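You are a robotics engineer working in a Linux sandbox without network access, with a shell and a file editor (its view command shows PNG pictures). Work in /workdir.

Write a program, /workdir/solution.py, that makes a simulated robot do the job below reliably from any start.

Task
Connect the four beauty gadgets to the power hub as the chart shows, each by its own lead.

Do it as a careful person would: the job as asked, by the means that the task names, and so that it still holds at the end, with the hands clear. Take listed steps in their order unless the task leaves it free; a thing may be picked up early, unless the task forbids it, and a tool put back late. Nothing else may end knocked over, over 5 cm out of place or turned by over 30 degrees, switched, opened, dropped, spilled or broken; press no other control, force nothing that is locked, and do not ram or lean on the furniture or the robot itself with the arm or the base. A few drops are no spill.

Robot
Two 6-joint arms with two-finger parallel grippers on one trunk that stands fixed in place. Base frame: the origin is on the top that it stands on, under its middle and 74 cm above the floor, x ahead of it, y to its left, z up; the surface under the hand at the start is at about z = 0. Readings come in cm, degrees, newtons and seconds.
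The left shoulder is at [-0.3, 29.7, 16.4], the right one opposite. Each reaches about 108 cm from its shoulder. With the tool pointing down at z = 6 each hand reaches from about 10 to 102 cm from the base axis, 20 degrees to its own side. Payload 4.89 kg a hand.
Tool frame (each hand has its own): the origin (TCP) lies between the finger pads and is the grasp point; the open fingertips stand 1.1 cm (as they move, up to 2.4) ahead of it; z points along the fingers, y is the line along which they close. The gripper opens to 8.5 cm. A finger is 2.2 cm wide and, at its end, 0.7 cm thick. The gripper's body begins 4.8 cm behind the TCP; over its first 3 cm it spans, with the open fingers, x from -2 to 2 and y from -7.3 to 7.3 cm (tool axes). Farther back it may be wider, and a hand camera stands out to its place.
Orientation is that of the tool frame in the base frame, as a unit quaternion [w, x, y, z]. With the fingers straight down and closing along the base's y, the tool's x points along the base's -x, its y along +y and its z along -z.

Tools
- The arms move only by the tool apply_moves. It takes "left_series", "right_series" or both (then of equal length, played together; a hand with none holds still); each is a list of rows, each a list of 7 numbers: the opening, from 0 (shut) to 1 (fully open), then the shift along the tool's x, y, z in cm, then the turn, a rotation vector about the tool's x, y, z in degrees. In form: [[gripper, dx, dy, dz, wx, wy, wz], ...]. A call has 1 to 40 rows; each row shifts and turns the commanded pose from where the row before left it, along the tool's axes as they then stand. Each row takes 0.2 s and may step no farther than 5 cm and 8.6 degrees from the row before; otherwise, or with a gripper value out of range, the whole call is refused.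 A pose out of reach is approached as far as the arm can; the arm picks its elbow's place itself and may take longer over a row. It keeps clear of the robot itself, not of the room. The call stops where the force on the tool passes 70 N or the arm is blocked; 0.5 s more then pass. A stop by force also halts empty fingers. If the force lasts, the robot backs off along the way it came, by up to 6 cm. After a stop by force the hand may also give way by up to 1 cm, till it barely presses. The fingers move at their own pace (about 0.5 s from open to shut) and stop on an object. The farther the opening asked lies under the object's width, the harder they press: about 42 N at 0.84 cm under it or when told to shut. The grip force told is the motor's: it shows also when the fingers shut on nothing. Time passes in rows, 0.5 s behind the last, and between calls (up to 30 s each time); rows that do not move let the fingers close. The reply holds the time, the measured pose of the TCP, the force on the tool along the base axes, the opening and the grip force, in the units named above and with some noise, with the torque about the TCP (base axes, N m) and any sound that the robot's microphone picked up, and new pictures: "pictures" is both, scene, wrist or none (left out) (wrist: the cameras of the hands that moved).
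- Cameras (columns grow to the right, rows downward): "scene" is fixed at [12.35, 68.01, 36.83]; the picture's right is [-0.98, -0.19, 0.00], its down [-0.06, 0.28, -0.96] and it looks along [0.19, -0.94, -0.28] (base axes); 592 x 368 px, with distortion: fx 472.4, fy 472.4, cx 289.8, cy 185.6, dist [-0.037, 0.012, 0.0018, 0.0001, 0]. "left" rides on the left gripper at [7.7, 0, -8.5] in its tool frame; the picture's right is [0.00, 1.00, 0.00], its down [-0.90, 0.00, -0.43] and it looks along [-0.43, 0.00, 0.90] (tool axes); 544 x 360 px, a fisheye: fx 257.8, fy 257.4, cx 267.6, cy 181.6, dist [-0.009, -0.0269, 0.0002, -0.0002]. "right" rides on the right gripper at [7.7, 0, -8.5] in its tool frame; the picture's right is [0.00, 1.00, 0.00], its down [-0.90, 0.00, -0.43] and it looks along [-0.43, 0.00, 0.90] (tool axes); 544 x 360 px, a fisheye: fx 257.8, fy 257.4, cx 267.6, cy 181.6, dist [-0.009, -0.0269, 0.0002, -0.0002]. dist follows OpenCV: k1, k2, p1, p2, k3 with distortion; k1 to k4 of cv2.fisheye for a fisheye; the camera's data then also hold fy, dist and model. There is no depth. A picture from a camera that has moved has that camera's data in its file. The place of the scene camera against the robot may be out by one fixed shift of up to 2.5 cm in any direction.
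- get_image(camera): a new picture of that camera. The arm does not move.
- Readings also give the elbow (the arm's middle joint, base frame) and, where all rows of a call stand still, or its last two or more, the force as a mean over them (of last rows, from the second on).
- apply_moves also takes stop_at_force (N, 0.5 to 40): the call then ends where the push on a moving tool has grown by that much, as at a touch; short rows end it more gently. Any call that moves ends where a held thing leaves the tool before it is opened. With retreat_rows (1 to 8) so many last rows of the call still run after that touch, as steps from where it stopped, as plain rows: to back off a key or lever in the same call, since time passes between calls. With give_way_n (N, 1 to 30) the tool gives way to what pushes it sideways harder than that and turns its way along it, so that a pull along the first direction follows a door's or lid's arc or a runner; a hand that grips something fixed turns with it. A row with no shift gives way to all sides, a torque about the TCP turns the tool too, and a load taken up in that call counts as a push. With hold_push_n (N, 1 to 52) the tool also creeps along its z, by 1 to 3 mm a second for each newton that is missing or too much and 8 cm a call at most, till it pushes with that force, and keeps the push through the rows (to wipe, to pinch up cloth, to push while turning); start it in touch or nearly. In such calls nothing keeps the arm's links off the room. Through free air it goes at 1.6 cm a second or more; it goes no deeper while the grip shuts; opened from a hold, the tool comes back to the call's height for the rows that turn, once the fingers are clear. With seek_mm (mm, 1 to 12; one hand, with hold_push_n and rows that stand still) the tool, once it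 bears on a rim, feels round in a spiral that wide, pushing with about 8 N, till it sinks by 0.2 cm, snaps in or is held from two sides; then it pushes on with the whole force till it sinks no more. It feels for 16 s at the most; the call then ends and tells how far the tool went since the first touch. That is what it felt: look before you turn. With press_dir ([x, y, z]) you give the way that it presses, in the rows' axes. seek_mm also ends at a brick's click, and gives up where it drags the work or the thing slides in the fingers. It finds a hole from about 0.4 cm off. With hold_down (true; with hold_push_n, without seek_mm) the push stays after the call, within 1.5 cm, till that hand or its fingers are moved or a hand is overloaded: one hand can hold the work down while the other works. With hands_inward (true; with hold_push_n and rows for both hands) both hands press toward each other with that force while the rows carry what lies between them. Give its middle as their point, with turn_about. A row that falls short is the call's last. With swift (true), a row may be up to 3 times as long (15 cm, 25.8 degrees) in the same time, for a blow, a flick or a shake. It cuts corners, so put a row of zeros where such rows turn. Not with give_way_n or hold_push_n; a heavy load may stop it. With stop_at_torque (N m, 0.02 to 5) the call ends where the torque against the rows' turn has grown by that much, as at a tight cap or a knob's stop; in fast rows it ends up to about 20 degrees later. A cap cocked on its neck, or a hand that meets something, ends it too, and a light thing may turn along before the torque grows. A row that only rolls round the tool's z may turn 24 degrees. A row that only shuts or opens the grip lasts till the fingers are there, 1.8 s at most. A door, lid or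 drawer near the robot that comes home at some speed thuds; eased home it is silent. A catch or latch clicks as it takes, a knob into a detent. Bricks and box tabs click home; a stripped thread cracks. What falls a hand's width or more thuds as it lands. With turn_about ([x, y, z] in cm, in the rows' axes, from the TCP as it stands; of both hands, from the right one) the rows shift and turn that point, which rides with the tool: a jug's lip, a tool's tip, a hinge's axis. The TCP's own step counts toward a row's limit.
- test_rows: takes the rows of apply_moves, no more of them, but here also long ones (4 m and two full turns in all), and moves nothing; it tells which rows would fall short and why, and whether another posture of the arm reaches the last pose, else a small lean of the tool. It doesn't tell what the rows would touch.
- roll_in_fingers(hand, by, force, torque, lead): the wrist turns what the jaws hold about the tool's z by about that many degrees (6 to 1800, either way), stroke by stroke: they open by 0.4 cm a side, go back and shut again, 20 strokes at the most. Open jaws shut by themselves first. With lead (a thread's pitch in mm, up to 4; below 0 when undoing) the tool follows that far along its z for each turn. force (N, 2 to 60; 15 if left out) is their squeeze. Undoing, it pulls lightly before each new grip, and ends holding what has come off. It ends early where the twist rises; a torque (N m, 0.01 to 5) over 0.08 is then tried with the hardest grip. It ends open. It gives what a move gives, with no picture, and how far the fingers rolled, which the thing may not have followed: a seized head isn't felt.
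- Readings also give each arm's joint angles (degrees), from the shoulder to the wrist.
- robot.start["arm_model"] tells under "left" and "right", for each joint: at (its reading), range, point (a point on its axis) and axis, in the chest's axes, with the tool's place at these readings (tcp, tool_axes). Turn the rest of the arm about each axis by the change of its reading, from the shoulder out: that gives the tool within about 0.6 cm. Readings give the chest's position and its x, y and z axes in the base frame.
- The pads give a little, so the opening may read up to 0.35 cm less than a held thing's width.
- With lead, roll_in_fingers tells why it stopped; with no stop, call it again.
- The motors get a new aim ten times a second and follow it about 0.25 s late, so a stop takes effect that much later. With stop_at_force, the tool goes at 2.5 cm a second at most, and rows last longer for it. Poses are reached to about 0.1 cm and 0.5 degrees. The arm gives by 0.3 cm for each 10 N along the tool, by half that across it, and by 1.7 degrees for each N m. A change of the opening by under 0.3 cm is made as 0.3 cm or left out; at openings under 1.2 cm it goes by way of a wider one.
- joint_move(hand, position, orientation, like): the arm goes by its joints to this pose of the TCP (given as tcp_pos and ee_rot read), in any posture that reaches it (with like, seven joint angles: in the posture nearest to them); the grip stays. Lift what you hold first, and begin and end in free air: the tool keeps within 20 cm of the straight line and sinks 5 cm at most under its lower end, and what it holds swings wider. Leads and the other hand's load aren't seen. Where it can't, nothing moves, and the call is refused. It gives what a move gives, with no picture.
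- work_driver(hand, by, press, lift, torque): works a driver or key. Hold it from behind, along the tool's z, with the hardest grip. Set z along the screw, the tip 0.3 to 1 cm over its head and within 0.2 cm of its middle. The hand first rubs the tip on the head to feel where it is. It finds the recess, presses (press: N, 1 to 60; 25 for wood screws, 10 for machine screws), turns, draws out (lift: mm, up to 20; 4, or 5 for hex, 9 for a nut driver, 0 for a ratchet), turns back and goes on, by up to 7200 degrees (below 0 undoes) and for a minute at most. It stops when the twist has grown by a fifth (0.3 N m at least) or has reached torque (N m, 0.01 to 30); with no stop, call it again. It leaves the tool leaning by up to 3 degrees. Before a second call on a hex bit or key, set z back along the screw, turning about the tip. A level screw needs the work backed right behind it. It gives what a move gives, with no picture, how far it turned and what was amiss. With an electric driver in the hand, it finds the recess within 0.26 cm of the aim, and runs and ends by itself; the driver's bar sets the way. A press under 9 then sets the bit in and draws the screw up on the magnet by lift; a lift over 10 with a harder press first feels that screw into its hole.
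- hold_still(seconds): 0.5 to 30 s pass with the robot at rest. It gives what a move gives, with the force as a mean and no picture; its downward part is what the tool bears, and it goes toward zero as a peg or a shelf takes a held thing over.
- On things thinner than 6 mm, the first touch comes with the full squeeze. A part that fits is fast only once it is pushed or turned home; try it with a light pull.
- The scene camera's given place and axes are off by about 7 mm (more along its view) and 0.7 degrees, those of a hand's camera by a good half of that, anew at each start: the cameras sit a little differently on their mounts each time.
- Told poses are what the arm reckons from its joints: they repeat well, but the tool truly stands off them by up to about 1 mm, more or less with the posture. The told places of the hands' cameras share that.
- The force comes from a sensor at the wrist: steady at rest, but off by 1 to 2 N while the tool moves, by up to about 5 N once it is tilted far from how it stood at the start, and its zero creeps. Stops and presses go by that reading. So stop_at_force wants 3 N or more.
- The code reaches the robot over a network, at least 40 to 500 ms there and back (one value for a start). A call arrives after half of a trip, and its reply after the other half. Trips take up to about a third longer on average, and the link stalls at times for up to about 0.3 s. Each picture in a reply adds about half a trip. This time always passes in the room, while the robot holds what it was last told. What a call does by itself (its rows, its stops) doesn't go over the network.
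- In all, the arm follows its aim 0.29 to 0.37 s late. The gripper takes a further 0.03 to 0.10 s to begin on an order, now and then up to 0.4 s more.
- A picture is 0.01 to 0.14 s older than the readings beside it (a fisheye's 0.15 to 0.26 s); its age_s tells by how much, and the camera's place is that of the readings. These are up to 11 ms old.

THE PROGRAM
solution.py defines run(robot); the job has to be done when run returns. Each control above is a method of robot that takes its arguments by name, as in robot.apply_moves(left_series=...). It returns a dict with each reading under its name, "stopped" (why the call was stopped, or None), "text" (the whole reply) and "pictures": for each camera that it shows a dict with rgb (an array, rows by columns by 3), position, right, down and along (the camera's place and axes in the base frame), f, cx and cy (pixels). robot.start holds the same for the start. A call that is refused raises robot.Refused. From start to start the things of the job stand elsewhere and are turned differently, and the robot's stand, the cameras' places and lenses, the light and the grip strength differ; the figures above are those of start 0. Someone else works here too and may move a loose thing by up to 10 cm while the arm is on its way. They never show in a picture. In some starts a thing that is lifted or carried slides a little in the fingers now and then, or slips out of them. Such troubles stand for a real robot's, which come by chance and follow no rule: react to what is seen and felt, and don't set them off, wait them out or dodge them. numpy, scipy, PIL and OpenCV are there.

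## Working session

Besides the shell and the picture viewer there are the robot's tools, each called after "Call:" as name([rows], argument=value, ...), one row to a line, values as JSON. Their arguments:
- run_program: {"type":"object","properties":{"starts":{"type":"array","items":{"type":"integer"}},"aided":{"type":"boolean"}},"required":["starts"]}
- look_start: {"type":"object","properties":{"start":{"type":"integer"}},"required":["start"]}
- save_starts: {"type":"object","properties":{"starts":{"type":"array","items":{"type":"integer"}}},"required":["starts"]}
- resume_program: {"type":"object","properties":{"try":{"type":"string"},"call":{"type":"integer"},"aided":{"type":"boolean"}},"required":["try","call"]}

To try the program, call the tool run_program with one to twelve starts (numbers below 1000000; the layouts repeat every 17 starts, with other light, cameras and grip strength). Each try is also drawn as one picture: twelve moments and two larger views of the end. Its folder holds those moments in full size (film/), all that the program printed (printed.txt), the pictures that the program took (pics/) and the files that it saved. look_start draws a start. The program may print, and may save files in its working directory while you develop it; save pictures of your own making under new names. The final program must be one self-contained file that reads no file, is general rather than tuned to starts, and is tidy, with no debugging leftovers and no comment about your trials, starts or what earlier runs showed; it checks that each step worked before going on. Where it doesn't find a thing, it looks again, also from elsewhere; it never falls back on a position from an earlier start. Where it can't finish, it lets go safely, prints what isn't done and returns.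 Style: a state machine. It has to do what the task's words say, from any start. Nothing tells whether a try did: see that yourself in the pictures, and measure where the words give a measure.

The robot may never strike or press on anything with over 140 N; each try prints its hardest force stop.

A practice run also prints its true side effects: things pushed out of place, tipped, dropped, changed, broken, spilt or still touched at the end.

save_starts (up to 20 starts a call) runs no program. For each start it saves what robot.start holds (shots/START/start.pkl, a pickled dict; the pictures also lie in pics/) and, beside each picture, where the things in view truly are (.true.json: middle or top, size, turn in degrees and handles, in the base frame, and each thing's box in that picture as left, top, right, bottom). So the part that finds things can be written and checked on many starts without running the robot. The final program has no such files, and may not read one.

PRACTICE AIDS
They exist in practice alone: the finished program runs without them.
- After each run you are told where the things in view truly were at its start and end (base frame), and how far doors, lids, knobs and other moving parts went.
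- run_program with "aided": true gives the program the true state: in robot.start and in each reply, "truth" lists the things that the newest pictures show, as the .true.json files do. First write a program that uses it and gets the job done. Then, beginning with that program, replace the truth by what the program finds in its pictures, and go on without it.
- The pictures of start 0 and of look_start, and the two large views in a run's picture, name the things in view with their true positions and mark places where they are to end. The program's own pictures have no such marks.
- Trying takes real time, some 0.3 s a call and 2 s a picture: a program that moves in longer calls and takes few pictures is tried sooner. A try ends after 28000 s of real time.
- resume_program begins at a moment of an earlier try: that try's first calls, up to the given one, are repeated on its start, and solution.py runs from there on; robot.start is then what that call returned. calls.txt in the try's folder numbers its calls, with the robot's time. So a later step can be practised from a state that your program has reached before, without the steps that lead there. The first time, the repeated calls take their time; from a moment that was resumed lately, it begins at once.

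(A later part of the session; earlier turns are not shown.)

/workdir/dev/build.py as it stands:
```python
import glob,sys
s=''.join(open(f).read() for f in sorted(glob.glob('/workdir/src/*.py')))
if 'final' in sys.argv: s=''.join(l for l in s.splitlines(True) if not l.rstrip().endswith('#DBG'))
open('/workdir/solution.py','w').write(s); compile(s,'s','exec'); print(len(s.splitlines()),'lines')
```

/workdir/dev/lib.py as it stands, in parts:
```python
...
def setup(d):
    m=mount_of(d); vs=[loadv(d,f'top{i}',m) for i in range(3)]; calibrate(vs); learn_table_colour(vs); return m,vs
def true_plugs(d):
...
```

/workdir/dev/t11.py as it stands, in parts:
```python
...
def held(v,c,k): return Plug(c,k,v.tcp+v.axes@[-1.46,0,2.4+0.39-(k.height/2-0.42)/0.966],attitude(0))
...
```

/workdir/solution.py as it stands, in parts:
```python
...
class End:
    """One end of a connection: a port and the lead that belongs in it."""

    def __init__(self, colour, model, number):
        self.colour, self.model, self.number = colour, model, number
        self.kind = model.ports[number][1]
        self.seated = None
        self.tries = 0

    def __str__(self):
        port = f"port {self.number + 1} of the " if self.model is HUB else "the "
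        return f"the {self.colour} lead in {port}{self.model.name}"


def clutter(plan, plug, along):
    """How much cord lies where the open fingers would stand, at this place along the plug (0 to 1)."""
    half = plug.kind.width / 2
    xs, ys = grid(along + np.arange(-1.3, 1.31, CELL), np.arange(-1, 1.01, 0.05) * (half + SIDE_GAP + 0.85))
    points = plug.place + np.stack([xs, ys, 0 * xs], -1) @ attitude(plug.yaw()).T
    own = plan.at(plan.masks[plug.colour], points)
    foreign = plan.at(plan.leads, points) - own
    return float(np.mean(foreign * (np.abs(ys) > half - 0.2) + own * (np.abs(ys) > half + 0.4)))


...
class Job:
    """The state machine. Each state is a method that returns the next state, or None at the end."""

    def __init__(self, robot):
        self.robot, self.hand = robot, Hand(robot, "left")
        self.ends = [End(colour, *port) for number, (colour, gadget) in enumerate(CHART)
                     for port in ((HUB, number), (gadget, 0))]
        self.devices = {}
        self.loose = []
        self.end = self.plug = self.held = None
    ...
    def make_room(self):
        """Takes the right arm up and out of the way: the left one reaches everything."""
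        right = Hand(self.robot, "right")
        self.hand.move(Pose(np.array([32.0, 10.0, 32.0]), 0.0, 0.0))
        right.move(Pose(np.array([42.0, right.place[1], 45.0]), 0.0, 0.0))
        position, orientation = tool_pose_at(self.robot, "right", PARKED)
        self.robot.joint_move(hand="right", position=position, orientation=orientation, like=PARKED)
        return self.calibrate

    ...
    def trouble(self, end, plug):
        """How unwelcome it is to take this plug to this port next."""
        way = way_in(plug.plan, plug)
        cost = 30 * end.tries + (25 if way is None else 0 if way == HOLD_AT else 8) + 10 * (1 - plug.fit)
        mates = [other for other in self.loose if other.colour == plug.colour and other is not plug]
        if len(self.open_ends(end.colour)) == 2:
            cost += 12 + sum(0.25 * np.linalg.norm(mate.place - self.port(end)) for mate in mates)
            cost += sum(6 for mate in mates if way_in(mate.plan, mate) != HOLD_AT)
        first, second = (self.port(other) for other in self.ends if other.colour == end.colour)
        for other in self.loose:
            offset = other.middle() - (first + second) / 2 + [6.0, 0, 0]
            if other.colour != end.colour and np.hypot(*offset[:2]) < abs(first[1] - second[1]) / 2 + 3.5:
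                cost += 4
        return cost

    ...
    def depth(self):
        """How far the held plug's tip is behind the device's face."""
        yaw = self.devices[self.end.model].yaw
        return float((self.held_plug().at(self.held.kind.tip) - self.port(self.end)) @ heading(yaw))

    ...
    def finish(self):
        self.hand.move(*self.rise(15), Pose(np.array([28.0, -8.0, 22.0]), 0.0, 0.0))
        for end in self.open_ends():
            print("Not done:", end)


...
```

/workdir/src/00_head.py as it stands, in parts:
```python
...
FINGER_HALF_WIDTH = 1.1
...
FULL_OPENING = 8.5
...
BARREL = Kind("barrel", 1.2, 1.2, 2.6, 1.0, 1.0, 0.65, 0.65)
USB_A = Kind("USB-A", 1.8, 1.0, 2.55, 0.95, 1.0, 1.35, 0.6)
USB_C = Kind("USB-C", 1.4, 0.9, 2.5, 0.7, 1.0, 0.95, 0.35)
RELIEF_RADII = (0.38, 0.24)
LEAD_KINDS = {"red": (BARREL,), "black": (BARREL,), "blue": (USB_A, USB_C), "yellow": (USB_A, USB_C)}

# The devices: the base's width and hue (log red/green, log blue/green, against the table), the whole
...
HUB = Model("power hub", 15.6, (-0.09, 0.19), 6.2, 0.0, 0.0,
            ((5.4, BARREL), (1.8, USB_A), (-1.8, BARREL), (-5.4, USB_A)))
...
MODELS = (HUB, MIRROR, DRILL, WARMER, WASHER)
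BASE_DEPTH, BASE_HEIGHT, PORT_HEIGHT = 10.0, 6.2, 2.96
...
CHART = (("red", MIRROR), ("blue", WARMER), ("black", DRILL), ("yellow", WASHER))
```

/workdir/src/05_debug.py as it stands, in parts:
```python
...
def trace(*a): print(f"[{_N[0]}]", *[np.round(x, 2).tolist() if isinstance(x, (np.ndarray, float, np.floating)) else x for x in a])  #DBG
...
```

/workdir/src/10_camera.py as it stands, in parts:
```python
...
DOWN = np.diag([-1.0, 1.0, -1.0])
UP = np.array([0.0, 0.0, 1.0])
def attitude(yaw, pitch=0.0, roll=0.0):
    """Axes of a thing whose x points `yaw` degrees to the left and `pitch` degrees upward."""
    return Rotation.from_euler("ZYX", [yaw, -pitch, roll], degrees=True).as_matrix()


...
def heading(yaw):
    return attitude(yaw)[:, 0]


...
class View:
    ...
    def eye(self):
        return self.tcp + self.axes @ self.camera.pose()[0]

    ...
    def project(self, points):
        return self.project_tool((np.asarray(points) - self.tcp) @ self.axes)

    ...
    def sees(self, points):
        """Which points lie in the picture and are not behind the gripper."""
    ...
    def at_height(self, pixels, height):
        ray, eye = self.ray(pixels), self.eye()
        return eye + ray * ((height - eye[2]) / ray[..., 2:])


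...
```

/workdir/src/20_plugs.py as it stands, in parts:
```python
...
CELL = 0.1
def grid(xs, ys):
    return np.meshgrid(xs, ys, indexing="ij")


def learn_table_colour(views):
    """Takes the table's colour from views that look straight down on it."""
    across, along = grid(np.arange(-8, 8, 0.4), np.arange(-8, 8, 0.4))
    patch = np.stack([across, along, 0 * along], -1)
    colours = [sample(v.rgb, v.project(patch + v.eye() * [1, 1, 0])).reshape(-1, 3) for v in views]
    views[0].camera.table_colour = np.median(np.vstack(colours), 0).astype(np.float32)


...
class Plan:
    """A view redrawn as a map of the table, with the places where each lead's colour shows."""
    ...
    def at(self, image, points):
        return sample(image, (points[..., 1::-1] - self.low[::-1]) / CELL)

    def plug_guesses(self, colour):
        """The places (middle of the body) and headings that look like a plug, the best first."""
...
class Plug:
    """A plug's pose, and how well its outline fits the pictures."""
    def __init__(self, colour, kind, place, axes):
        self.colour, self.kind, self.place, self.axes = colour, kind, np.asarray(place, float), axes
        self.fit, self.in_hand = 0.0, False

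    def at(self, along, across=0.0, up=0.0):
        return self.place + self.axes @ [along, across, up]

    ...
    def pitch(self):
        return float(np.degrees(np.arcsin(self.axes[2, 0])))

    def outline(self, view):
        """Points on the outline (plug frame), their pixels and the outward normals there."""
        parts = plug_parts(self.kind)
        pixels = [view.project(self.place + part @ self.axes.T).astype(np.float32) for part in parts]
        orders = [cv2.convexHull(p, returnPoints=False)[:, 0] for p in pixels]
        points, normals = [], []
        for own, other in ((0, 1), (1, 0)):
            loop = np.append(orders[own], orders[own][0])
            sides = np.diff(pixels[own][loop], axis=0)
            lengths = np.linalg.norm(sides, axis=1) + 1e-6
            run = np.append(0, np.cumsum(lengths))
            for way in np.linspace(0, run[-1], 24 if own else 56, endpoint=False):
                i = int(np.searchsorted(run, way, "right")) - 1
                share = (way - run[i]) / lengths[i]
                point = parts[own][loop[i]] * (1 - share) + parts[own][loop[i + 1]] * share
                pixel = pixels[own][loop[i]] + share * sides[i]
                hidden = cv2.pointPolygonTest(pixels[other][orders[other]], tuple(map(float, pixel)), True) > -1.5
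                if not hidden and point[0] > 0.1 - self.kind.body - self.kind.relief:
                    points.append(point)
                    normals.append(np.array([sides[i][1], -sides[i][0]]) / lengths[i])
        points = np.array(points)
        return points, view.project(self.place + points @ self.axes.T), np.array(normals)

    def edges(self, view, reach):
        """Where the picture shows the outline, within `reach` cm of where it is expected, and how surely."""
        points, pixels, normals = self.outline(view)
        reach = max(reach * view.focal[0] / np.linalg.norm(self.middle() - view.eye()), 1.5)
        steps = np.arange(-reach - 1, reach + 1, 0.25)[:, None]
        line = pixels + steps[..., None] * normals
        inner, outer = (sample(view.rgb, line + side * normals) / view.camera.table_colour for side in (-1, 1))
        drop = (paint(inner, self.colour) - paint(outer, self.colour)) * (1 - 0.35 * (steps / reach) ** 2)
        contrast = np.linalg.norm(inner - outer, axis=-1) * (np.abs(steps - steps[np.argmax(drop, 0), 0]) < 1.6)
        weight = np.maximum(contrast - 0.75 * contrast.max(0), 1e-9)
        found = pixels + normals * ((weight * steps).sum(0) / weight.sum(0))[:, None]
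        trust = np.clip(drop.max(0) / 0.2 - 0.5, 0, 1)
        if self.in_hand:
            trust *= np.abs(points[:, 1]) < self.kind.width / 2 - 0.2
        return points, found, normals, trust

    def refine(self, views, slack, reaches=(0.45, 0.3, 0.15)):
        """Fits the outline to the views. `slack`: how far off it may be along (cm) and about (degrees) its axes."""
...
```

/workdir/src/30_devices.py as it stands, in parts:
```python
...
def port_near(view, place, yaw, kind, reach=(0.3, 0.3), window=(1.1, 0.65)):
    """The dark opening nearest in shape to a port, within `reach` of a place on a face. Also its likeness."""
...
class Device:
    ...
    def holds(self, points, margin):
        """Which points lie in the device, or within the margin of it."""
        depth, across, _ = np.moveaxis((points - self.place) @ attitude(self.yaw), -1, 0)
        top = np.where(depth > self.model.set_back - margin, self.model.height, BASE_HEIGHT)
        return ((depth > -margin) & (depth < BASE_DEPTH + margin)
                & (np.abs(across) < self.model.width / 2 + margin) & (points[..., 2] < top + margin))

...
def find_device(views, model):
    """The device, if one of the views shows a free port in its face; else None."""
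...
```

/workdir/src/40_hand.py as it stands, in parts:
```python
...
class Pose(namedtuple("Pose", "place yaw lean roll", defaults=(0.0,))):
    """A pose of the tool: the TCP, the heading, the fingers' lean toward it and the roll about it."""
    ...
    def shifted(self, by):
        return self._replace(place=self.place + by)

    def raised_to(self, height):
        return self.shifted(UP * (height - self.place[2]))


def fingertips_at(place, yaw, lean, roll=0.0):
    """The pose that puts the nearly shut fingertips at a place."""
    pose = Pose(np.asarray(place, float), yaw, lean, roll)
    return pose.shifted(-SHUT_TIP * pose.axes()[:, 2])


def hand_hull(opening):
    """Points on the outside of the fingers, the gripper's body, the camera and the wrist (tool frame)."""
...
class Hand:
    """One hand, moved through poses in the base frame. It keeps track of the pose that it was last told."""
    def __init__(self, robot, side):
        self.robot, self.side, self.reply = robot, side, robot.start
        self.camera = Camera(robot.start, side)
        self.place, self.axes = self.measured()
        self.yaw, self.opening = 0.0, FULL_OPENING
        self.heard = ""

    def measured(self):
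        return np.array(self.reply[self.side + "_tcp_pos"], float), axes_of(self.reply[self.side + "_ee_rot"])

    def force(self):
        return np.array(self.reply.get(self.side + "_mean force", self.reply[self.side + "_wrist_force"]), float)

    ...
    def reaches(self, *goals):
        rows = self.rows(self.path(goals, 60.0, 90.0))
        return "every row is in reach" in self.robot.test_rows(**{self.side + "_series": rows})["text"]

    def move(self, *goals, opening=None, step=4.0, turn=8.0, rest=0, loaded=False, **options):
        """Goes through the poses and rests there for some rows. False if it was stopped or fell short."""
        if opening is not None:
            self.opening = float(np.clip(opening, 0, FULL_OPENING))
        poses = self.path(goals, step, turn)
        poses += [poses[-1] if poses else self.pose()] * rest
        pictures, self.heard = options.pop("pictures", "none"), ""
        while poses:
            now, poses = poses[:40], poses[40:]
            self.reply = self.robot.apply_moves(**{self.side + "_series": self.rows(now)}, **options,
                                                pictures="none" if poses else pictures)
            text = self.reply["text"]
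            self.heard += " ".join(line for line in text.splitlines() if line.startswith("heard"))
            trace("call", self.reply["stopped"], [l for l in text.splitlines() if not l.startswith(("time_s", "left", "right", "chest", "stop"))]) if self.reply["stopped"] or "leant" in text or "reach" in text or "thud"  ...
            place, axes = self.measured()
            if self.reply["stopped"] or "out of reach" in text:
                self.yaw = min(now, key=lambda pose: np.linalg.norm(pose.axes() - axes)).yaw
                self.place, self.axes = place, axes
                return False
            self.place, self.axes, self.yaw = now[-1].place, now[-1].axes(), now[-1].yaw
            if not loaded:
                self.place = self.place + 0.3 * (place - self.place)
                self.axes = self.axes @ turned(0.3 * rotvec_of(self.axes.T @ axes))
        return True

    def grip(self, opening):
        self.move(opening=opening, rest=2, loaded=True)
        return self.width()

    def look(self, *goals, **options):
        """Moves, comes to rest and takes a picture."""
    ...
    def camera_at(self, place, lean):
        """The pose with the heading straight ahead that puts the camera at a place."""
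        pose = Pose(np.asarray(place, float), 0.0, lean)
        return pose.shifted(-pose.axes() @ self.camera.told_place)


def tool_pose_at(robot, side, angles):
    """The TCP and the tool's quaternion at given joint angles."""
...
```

View /workdir/view/m.png

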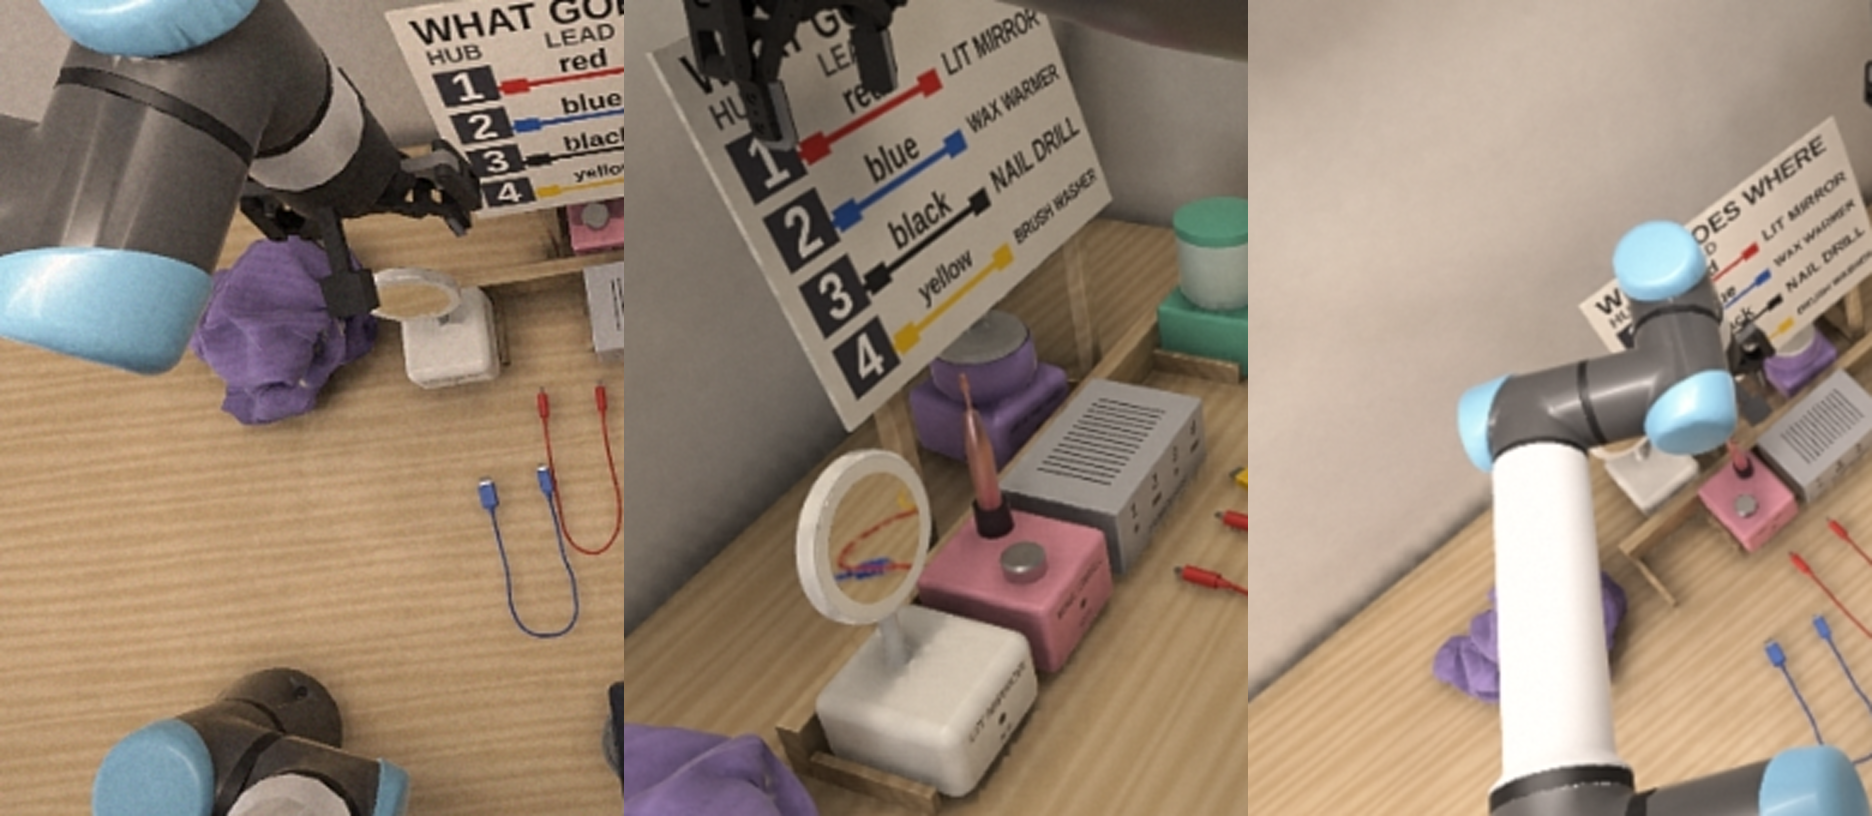

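```bash
cd /workdir && python3 - <<'E'
s=open('src/20_plugs.py').read()
a=s.index('LYING = ')
s=s[:a]+'''# How far a plug may be from where it is thought to be: along (cm) and about (degrees) its own axes.
LYING = np.array([1.0, 1.0, 0.03, 1.0, 1.0, 20.0])
ON_EDGE = np.array([1.0, 0.03, 1.0, 1.0, 20.0, 1.0])
PROPPED = np.array([1.0, 0.5, 0.5, 8.0, 5.0, 5.0])
IN_HAND = np.array([0.02, 0.01, 0.5, 0.1, 2.0, 0.1])
SEATED = np.array([0.4, 0.4, 0.03, 1.0, 1.0, 5.0])


def lying_plug(view, colour, kind, middle, yaw):
    """The plug of this kind that best fits a guess, lying flat or standing on its edge."""
    front = middle * [1, 1, 0] + heading(yaw) * kind.body / 2
    plug = Plug(colour, kind, front + UP * kind.height / 2, attitude(yaw)).refine([view], LYING)
    if kind is not BARREL and plug.fit < 0.75:
        on_edge = Plug(colour, kind, front + UP * kind.width / 2, attitude(yaw, 0, 90)).refine([view], ON_EDGE)
        if on_edge.fit > plug.fit + 0.1:
            return on_edge
    return plug


def plugs_in(plan, colour, kinds):
    """The plugs of a colour that lie on the mapped part of the table."""
    plugs = []
    for middle, yaw, score in plan.plug_guesses(colour):
        plug = max((lying_plug(plan.view, colour, kind, middle, yaw) for kind in kinds), key=lambda p: p.fit)
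        plug.plan, plug.sureness = plan, plug.fit + score - 1.4
        if plan.view.sees(np.array([plug.at(1), plug.at(-4)])).all():
            plugs.append(plug)
    return plugs
'''
s=s.replace('''        self.fit, self.in_hand = 0.0, False
''','''        self.fit = self.sureness = 0.0
        self.in_hand, self.plan = False, None

    def copy(self):
        return Plug(self.colour, self.kind, self.place, self.axes)
''')
s=s.replace('''        trust = np.clip(drop.max(0) / 0.2 - 0.5, 0, 1)
        if self.in_hand:
            trust *= np.abs(points[:, 1]) < self.kind.width / 2 - 0.2
        return points, found, normals, trust
''','''        return points, found, normals, np.clip(drop.max(0) / 0.2 - 0.5, 0, 1)
''')
s=s.replace('''                if not hidden and point[0]''','''                hidden = hidden or self.in_hand and abs(point[1]) > self.kind.width / 2 - 0.2
                if not hidden and point[0]''')
open('src/20_plugs.py','w').write(s)
s=open('src/00_head.py').read()
s=s.replace('LEAD_KINDS = {"red": (BARREL,), "black": (BARREL,), "blue": (USB_A, USB_C), "yellow": (USB_A, USB_C)}\n','')
open('src/00_head.py','w').write(s)
s=open('src/40_hand.py').read()
s=s.replace('''        self.heard = ""
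''','''        self.snaps = 0
''').replace('''pictures, self.heard = options.pop("pictures", "none"), ""''','''pictures = options.pop("pictures", "none")''').replace('''            self.heard += " ".join(line for line in text.splitlines() if line.startswith("heard"))
''','''            self.snaps += any(line.startswith("heard") and "snap" in line for line in text.splitlines())
''').replace('or "thud" in text else','or "heard" in text and "heard: snap\\n" not in text + "\\n" else')
open('src/40_hand.py','w').write(s)
E
cat > src/50_job.py <<'E'


# ---------------------------------------------------------------- the job

LEAN = 15.0            # degrees, of the fingers while they hold a plug
HOLD_AT = -1.45        # cm from the front of a plug's body: where the fingertips hold it
SIDE_GAP = 0.45        # cm between each open finger and the plug
CARRY_HEIGHT = 5.5     # cm, of the fingertips
MOST_PUSH = 55.0       # N
STIFFNESS = 26.0       # N/cm, of the arm behind a plug
MOST_TRIES = 7         # for each end of a lead
PARKED = [15.0, -5.0, 0.0, 45.0, 100.0, 90.0, 0.0]
SEARCH = ((0, 0), (0, 0.13), (0, -0.13), (0.13, 0), (-0.13, 0), (0, 0.28), (0, -0.28))
# Ways to hold a plug (turn, lean, roll). Only the first serves for plugging in, the others for moving it.
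HOLDS = ((0, LEAN, 0), (0, -10, 0), (0, LEAN, 25), (0, LEAN, -25),
         (180, 0, 0), (180, 25, 0), (180, 0, 25), (180, 0, -25), (0, 35, 0), (0, -30, 0))


class End:
    """One end of a connection: a port and the lead that belongs in it."""

    def __init__(self, colour, model, number):
        self.colour, self.model, self.number = colour, model, number
        self.kind = model.ports[number][1]
        self.seated = None
        self.tries = 0

    def __str__(self):
        port = f"port {self.number + 1} of the " if self.model is HUB else "the "
        return f"the {self.colour} lead in {port}{self.model.name}"


def clutter(plan, plug, along):
    """How much cord lies where the open fingers would stand, at this place along the plug (0 to 1)."""
    half = plug.kind.width / 2
    xs, ys = grid(along + np.arange(-1.3, 1.31, CELL), np.arange(-1, 1.01, 0.05) * (half + SIDE_GAP + 0.85))
    points = plug.place + np.stack([xs, ys, 0 * xs], -1) @ attitude(plug.yaw()).T
    own = plan.at(plan.masks[plug.colour], points)
    foreign = plan.at(plan.leads, points) - own
    return float(np.mean(foreign * (np.abs(ys) > half - 0.2) + own * (np.abs(ys) > half + 0.4)))


def way_in(plug):
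    """How far ahead of their hold the fingers can come down clear of all cords; None if nowhere."""
    for shift in sorted(np.arange(-6, 5.1, 0.5), key=lambda shift: abs(shift + 0.4) if shift else 0):
        if clutter(plug.plan, plug, HOLD_AT + shift) < 0.008:
            return float(shift)
    return None


def hand_yaw(yaw):
    """The heading within the wrist's range."""
    return (yaw + 235) % 360 - 235


class Job:
    """The state machine. Each state is a method that returns the next state, or None at the end."""

    def __init__(self, robot):
        self.robot, self.hand = robot, Hand(robot, "left")
        self.ends = [End(colour, *port) for number, (colour, gadget) in enumerate(CHART)
                     for port in ((HUB, number), (gadget, 0))]
        self.devices, self.loose, self.plans = {}, [], []
        self.end = self.plug = self.hold = self.held = self.taken_at = None
        self.pokes, self.port_lost = 0, False

    def run(self):
        state = self.make_room
        while state is not None:
            state = state()
        self.finish()

    # ---- where things are

    def front(self):
        return self.devices[HUB].place[0]

    def port(self, end):
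        return self.devices[end.model].port(end.number)

    def open_ends(self, colour=None):
        return [end for end in self.ends if end.seated is None and colour in (None, end.colour)]

    def other_end(self, end):
        return next(other for other in self.ends if other.colour == end.colour and other is not end)

    def is_clear(self, pose, opening):
        """Whether the hand keeps off the devices and the plugs in them."""
        points = pose.place + hand_hull(opening) @ pose.axes().T
        seated = [end.seated.at(along) for end in self.ends if end.seated for along in (-1, -2, -3)]
        return not (any(device.holds(points, 0.25).any() for device in self.devices.values())
                    or any(np.linalg.norm(points - place, axis=1).min() < 1.3 for place in seated))

    def look_from(self, pose):
        """Lifts the empty hand clear of the cords, opens it and takes a picture from a pose."""
        now = self.hand.pose()
        if now.place[2] < 9:
            self.hand.move(now.raised_to(10.0))
        return self.hand.look(pose, opening=FULL_OPENING)

    def look_down(self, x, y, height):
        """A map of the table around a place."""
        view = self.look_from(self.hand.camera_at([min(x, self.front() - 11), y, height], -15.0))
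        return Plan(view, view.eye(), 0.65 * height + 3, self.front() - 0.3)

    def loose_plugs(self, plans, colour):
        """The plugs of a lead that lie on the table, each as the map shows it that has it most in the middle."""
        kinds = {end.kind for end in self.open_ends(colour)}
        plugs = []
        for plan in plans if kinds else ():
            seated = [plan.view.at_height(plan.view.project(end.seated.at(along)), 0.5)
                      for end in self.ends if end.seated and end.colour == colour for along in (0, -1, -2, -3)]
            plugs += [plug for plug in plugs_in(plan, colour, kinds)
                      if plug.sureness > 0.15 and all(np.linalg.norm(plug.middle() - place) > 1.3 for place in seated)]
        best = []
        for plug in sorted(plugs, key=lambda p: 0.02 * np.linalg.norm((p.place - p.plan.view.eye())[:2]) - p.sureness):
            if all(np.linalg.norm(plug.middle() - other.middle()) > 1.3 + (other.plan is not plug.plan) for other in best):
                best.append(plug)
        return best[:len(self.open_ends(colour))]

    def still_seated(self, end, plans):
        """Whether a map's picture shows the plug where it went home."""
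        for plan in plans:
            if plan.view.sees(np.array([end.seated.at(0, side) for side in (-1, 1)])).all():
                plug = end.seated.copy().refine([plan.view], SEATED)
                trace("   seated", str(end), plug.fit, plug.place - end.seated.place, plug.yaw()) if plug.fit < 0.5 or np.linalg.norm(plug.place - end.seated.place) > 0.35 else 0  #DBG
                if plug.fit > 0.3 and np.linalg.norm(plug.place - end.seated.place) < 0.6:
                    return True
        return False

    # ---- states: getting ready

    def make_room(self):
        """Takes the right arm up and out of the way: the left one reaches everything."""
        right = Hand(self.robot, "right")
        self.hand.move(Pose(np.array([32.0, 10.0, 32.0]), 0.0, 0.0))
        right.move(Pose(np.array([42.0, right.place[1], 45.0]), 0.0, 0.0))
        position, orientation = tool_pose_at(self.robot, "right", PARKED)
        self.robot.joint_move(hand="right", position=position, orientation=orientation, like=PARKED)
        return self.calibrate

    def calibrate(self):
        views = [self.look_from(self.hand.camera_at([24.0, y, 31.0], -15.0)) for y in (10.0, -10.0, -28.0)]
        misfit = calibrate(views)
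        learn_table_colour(views)
        trace("calibrate", misfit, self.hand.camera.error)  #DBG
        return self.find_devices

    def find_devices(self):
        views = [self.look_from(Pose(np.array([28.0, y, 15.0]), 0.0, 22.0)) for y in (-34.0, -14.0, 8.0)]
        for model in MODELS:
            device = find_device(views, model)
            trace(model.name, device and (device.place.round(2).tolist(), round(device.yaw, 1), round(device.score, 2)))  #DBG
            if device:
                self.devices[model] = device
        self.port_lost = False
        return self.survey if HUB in self.devices else None

    def survey(self):
        """Checks the plugs that are in, and finds the loose ones."""
        ys = self.devices[HUB].place[1] + np.array([19.0, 0.0, -19.0])
        self.plans = [self.look_down(self.front() - 17, y, 31.0) for y in ys[::1 if self.hand.place[1] > ys[1] else -1]]
        for end in self.ends:
            if end.seated and not self.still_seated(end, self.plans):
                if not self.still_seated(end, [self.look_down(self.front(), end.seated.place[1], 22.0)]):
                    trace("UNSEATED", str(end))  #DBG
                    end.seated, self.port_lost = None, True
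        if self.port_lost:
            return self.find_devices
        self.loose = [plug for colour, _ in CHART for plug in self.loose_plugs(self.plans, colour)]
        trace("loose", *[f"{p.colour[:3]}{p.kind.name[-1]}({p.place[0]:.0f},{p.place[1]:.0f},{p.yaw():.0f})s{p.sureness:.1f}w{way_in(p)}" for p in self.loose])  #DBG
        return self.choose

    def trouble(self, end, plug):
        """How unwelcome it is to take this plug to this port next."""
        way, other = way_in(plug), self.other_end(end)
        cost = 15 * end.tries + (25 if way is None else 6 if way else 0) + 10 * (1 - plug.sureness)
        cost += 40 * (plug.kind is not end.kind)
        if other.model not in self.devices:
            return cost + 100
        port, other_port = self.port(end), self.port(other)
        if other.seated is None:
            cost += 15
            for mate in (p for p in self.loose if p.colour == plug.colour and p is not plug):
                side = np.sign(plug.place[1] - mate.place[1])
                crossing = side * (port[1] - mate.place[1]) < 2 or side * (port[1] - other_port[1]) < 0
                cost += crossing * (6 if end.kind is BARREL else 20) + 6 * (way_in(mate) != 0)
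                cost += 0.5 * max(0.0, np.linalg.norm(mate.place - port) - 22)
        loop = (port + other_port) / 2 - [5, 0, 0]
        covered = [p for p in self.loose if p.colour != end.colour
                   and np.linalg.norm((p.middle() - loop)[:2]) < abs(port[1] - other_port[1]) / 2 + 3]
        return cost + 4 * len(covered)

    def choose(self):
        choices = [(end, plug) for end in self.open_ends() for plug in self.loose
                   if end.model in self.devices and end.tries < MOST_TRIES and plug.colour == end.colour]
        if not choices:
            return None
        self.end, self.plug = min(choices, key=lambda choice: self.trouble(*choice))
        self.end.tries += 1
        trace("==", str(self.end), "try", self.end.tries)  #DBG
        return self.inspect

    # ---- states: taking a plug

    def holding(self, plug, hold, height):
        """The pose for a hold of the plug, with the lowest corner of the fingertips at a height."""
        turn, lean, roll = hold
        dip = FINGER_HALF_WIDTH * abs(np.sin(np.radians(lean))) + 2.2 * abs(np.sin(np.radians(roll)))
        return fingertips_at(plug.at(HOLD_AT) * [1, 1, 0] + UP * (height + dip), hand_yaw(plug.yaw() + turn), lean, roll)

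    def inspect(self):
        """Looks at the chosen plug from straight above, picks a hold, and looks again from over that hold."""
        was, kind = self.plug.middle(), self.end.kind
        plugs = self.loose_plugs([self.look_down(was[0] - 2, was[1], 22.0)], self.end.colour)
        plugs = [plug for plug in plugs if np.linalg.norm(plug.middle() - was) < 2.5]
        if not plugs:
            trace("GONE")  #DBG
            return self.survey
        plug = self.plug = plugs[0]
        if plug.kind is not kind:
            trace("OTHER KIND")  #DBG
            self.end = self.other_end(self.end)
        opening = plug.kind.width + 2 * SIDE_GAP
        for self.hold in HOLDS:
            poses = [self.holding(plug, self.hold, height) for height in (5.2, 0.1)]
            if all(self.is_clear(pose, opening) for pose in poses) and self.hand.reaches(*poses):
                break
        else:
            trace("NO HOLD")  #DBG
            return self.survey
        view = self.hand.look(poses[0].shifted(2 * UP), poses[0], opening=opening)
        plug.refine([plug.plan.view, view], PROPPED)
        trace("plug", plug.place, "ypr", Rotation.from_matrix(plug.axes).as_euler("ZYX", degrees=True).round().tolist(), "fit", plug.fit, "way", way_in(plug), self.hold if self.hold != HOLDS[0] else "")  #DBG
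        return self.grasp if plug.fit > 0.35 else self.survey

    def grasp(self):
        """Comes down where no cord lies, slides along the plug to the hold, and shuts the fingers."""
        hand, plug = self.hand, self.plug
        raised = plug.middle()[2] - plug.kind.height / 2
        if raised < 0.18 and abs(plug.pitch()) < 6:
            plug.place, plug.axes = plug.place * [1, 1, 0] + UP * plug.kind.height / 2, attitude(plug.yaw())
        hold = self.holding(plug, self.hold, 0.13 + max(0.0, raised - 0.5))
        down = self.holding(plug, self.hold, 0.13).shifted(heading(plug.yaw()) * (way_in(plug) or 0.0))
        if not self.is_clear(down, hand.opening):
            down = hold
        hand.move(down.raised_to(hand.place[2]), down.shifted(2 * UP), step=2.5)
        landed = hand.move(down, hold, step=0.5, rest=1, stop_at_force=8)
        width = hand.grip(0.0)
        place, axes = hand.measured()
        self.taken_at = hand.pose()
        lying = attitude(self.taken_at.yaw - self.hold[0], plug.pitch())
        self.held = Plug(plug.colour, plug.kind, (plug.place - place) @ axes * [1, 0, 1], axes.T @ lying)
        trace("grasp", landed, "width", width, "held", self.held.place)  #DBG
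        if abs(width - plug.kind.width + 0.03) < 0.14:
            return self.carry if self.hold == HOLDS[0] else self.put_down
        if abs(width - plug.kind.height) < 0.14:
            return self.put_down
        hand.grip(plug.kind.width + 2 * SIDE_GAP)
        return self.survey

    def lift(self):
        """Draws the held plug back from under any cord and lifts it."""
        start = self.hand.pose()
        back = -heading(self.held_plug().yaw())
        if not self.is_clear(start.shifted(1.5 * back), self.hand.width()):
            back = 0 * back
        lifted = start.shifted(1.5 * back + UP * CARRY_HEIGHT)
        self.hand.move(start.shifted(1.5 * back + 0.6 * UP), lifted, step=1.5)
        if abs(start.yaw) > 30 and start.place[0] > self.front() - 10:
            self.hand.move(lifted.shifted([self.front() - 10 - start.place[0], 0, 0]), step=2.0)

    def free_place(self):
        """The place near the port where a plug and the fingers around it would have most room."""
        port = self.port(self.end)
        xs, ys = grid(np.arange(-4.5, 3.1, 0.3), np.arange(-2.4, 2.5, 0.3))
        room = np.stack([xs, ys, 0 * xs], -1)

        def cost(place):
            plan = min(self.plans, key=lambda plan: abs(plan.view.eye()[1] - place[1]))
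            others = plan.leads - plan.masks[self.end.colour]
            return 150 * plan.at(others, place + room).mean() + np.linalg.norm(place - port * [1, 1, 0] + [9, 0, 0])

        return min((port * [1, 1, 0] + [x, y, 0] for x in range(-15, -6) for y in range(-6, 7)), key=cost)

    def put_down(self):
        """Lays the held plug on a free place, pointing at the devices; one that is held on edge is tipped over."""
        hand, taken = self.hand, self.taken_at
        if hand.place[2] < taken.place[2] + 1:
            self.lift()
        else:
            hand.move(hand.pose().shifted([-2.5, 0, 0]), hand.pose().shifted([-4, 0, 3]), step=1.5)
        yaw = 0.0 if self.hold[0] == 0 else -140.0 if taken.yaw < 0 else 100.0
        on_edge = hand.width() < self.held.kind.width - 0.25
        roll, height = ((-1) ** self.end.tries * 40.0, 1.9) if on_edge else (taken.roll, 0.6 + abs(taken.roll) / 25)
        goal = fingertips_at(self.free_place() + UP * height, yaw, taken.lean, roll)
        trace("PUT DOWN", goal.place, "on edge", on_edge)  #DBG
        hand.move(goal.raised_to(hand.place[2]), step=2.0)
        hand.move(goal, step=0.5, stop_at_force=6)
        hand.grip(self.held.kind.width + 1.2)
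        hand.move(hand.pose().shifted(-4 * hand.axes[:, 2]), step=1.5)
        self.held = None
        return self.survey

    # ---- states: plugging in

    def held_plug(self):
        place, axes = self.hand.measured()
        return Plug(self.held.colour, self.held.kind, place + axes @ self.held.place, axes @ self.held.axes)

    def before_port(self, gap, across=0.0, up=0.0):
        """The tool's pose with the plug level and its tip this far in front of its port."""
        yaw = self.devices[self.end.model].yaw
        place = self.port(self.end) + attitude(yaw) @ [-gap - self.held.kind.tip, across, up]
        pose = Pose(place, yaw, float(np.degrees(np.arctan2(self.held.axes[2, 0], -self.held.axes[0, 0]))))
        return pose.shifted(-pose.axes() @ self.held.place)

    def depth(self):
        """How far the held plug's tip is behind the device's face."""
        yaw = self.devices[self.end.model].yaw
        return float((self.held_plug().at(self.held.kind.tip) - self.port(self.end)) @ heading(yaw))

    def carry(self):
        self.lift()
        over = self.before_port(3.0).raised_to(self.hand.place[2])
        self.pokes = 0
        return self.align if self.hand.move(over, step=2.0, stop_at_force=9) else self.put_down

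    def align(self):
        """Holds the plug before its port, and sees in one picture how it sits in the fingers and where the port is."""
        hand, end, device = self.hand, self.end, self.devices[self.end.model]
        view = hand.look(self.before_port(1.1), step=0.7)
        if hand.width() < end.kind.height - 0.3:
            trace("DROPPED", hand.width())  #DBG
            hand.grip(2.0)
            return self.survey
        thought = self.held_plug()
        plug = thought.copy()
        plug.in_hand = True
        plug.refine([view], IN_HAND, (0.6, 0.35, 0.2))
        shift = plug.at(end.kind.tip) - thought.at(end.kind.tip)
        window = (end.kind.width / 2 - 0.05, end.kind.socket_height / 2 + 0.25)
        port, likeness = port_near(view, self.port(end), device.yaw, end.kind, (0.35, 0.8), window)
        port = view.at_height(view.project(port), PORT_HEIGHT)
        trace("align w", hand.width(), "mid", (plug.middle() - thought.middle())[2], "tip", shift[2], "pitch", plug.pitch(), "fit", plug.fit, "port", port[:2], (port - self.port(end))[:2], likeness)  #DBG
        if likeness < 0.55:
            self.port_lost = True
            return self.put_down
        device.place = device.place + port - self.port(end)
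        if plug.fit < 0.3 or abs(shift[2]) > 0.6 or abs(hand.width() - end.kind.width) > 0.2:
            return self.put_down
        if abs(plug.middle()[2] - thought.middle()[2]) > 0.16:
            self.held.place = (plug.place - view.tcp) @ view.axes * [1, 0, 1]
            self.held.axes = view.axes.T @ plug.axes
        return self.insert

    def insert(self):
        """Pushes the plug in, step by step and giving way sideways, until it snaps home."""
        hand, end = self.hand, self.end
        into = heading(self.devices[end.model].yaw)
        ready = self.before_port(0.35, *SEARCH[self.pokes])
        hand.move(ready, step=0.5, rest=1)
        aim, snaps, home = ready.shifted(into * 0.75), hand.snaps, False
        log = []  #DBG
        for _ in range(14):
            hand.move(aim, step=0.25, rest=2, loaded=True)
            push = -float(hand.force() @ into)
            log.append(f"{self.depth():.2f}/{push:.0f}" + "!" * (hand.snaps > snaps))  #DBG
            if home or push > MOST_PUSH - 3 or push > 22 and self.depth() < 0.25 and hand.snaps == snaps:
                break
            home = hand.snaps > snaps
            aim = aim.shifted(into * min(0.4, (MOST_PUSH - push) / STIFFNESS) + (hand.force() + push * into) / 70)
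        trace("  push", self.pokes, *log, (self.held_plug().at(end.kind.tip) - self.port(end))[1:], hand.force()[1:])  #DBG
        if hand.snaps > snaps:
            return self.release
        self.pokes += 1
        hand.move(self.before_port(0.6, *SEARCH[self.pokes - 1]), step=0.5)
        return self.align if self.pokes < len(SEARCH) else self.put_down

    def release(self):
        hand, end = self.hand, self.end
        end.seated, self.held = self.held_plug(), None
        hand.move(hand.pose()._replace(place=hand.measured()[0]), step=0.5, rest=1, loaded=True)
        hand.grip(end.kind.width + 0.8)
        hand.move(hand.pose().shifted(-3 * hand.axes[:, 2]), step=1.0)
        return self.survey

    def finish(self):
        for end in self.open_ends():
            print("Not done:", end)


def run(robot):
    Job(robot).run()
E
python3 dev/build.py
```

```text
1083 lines
```

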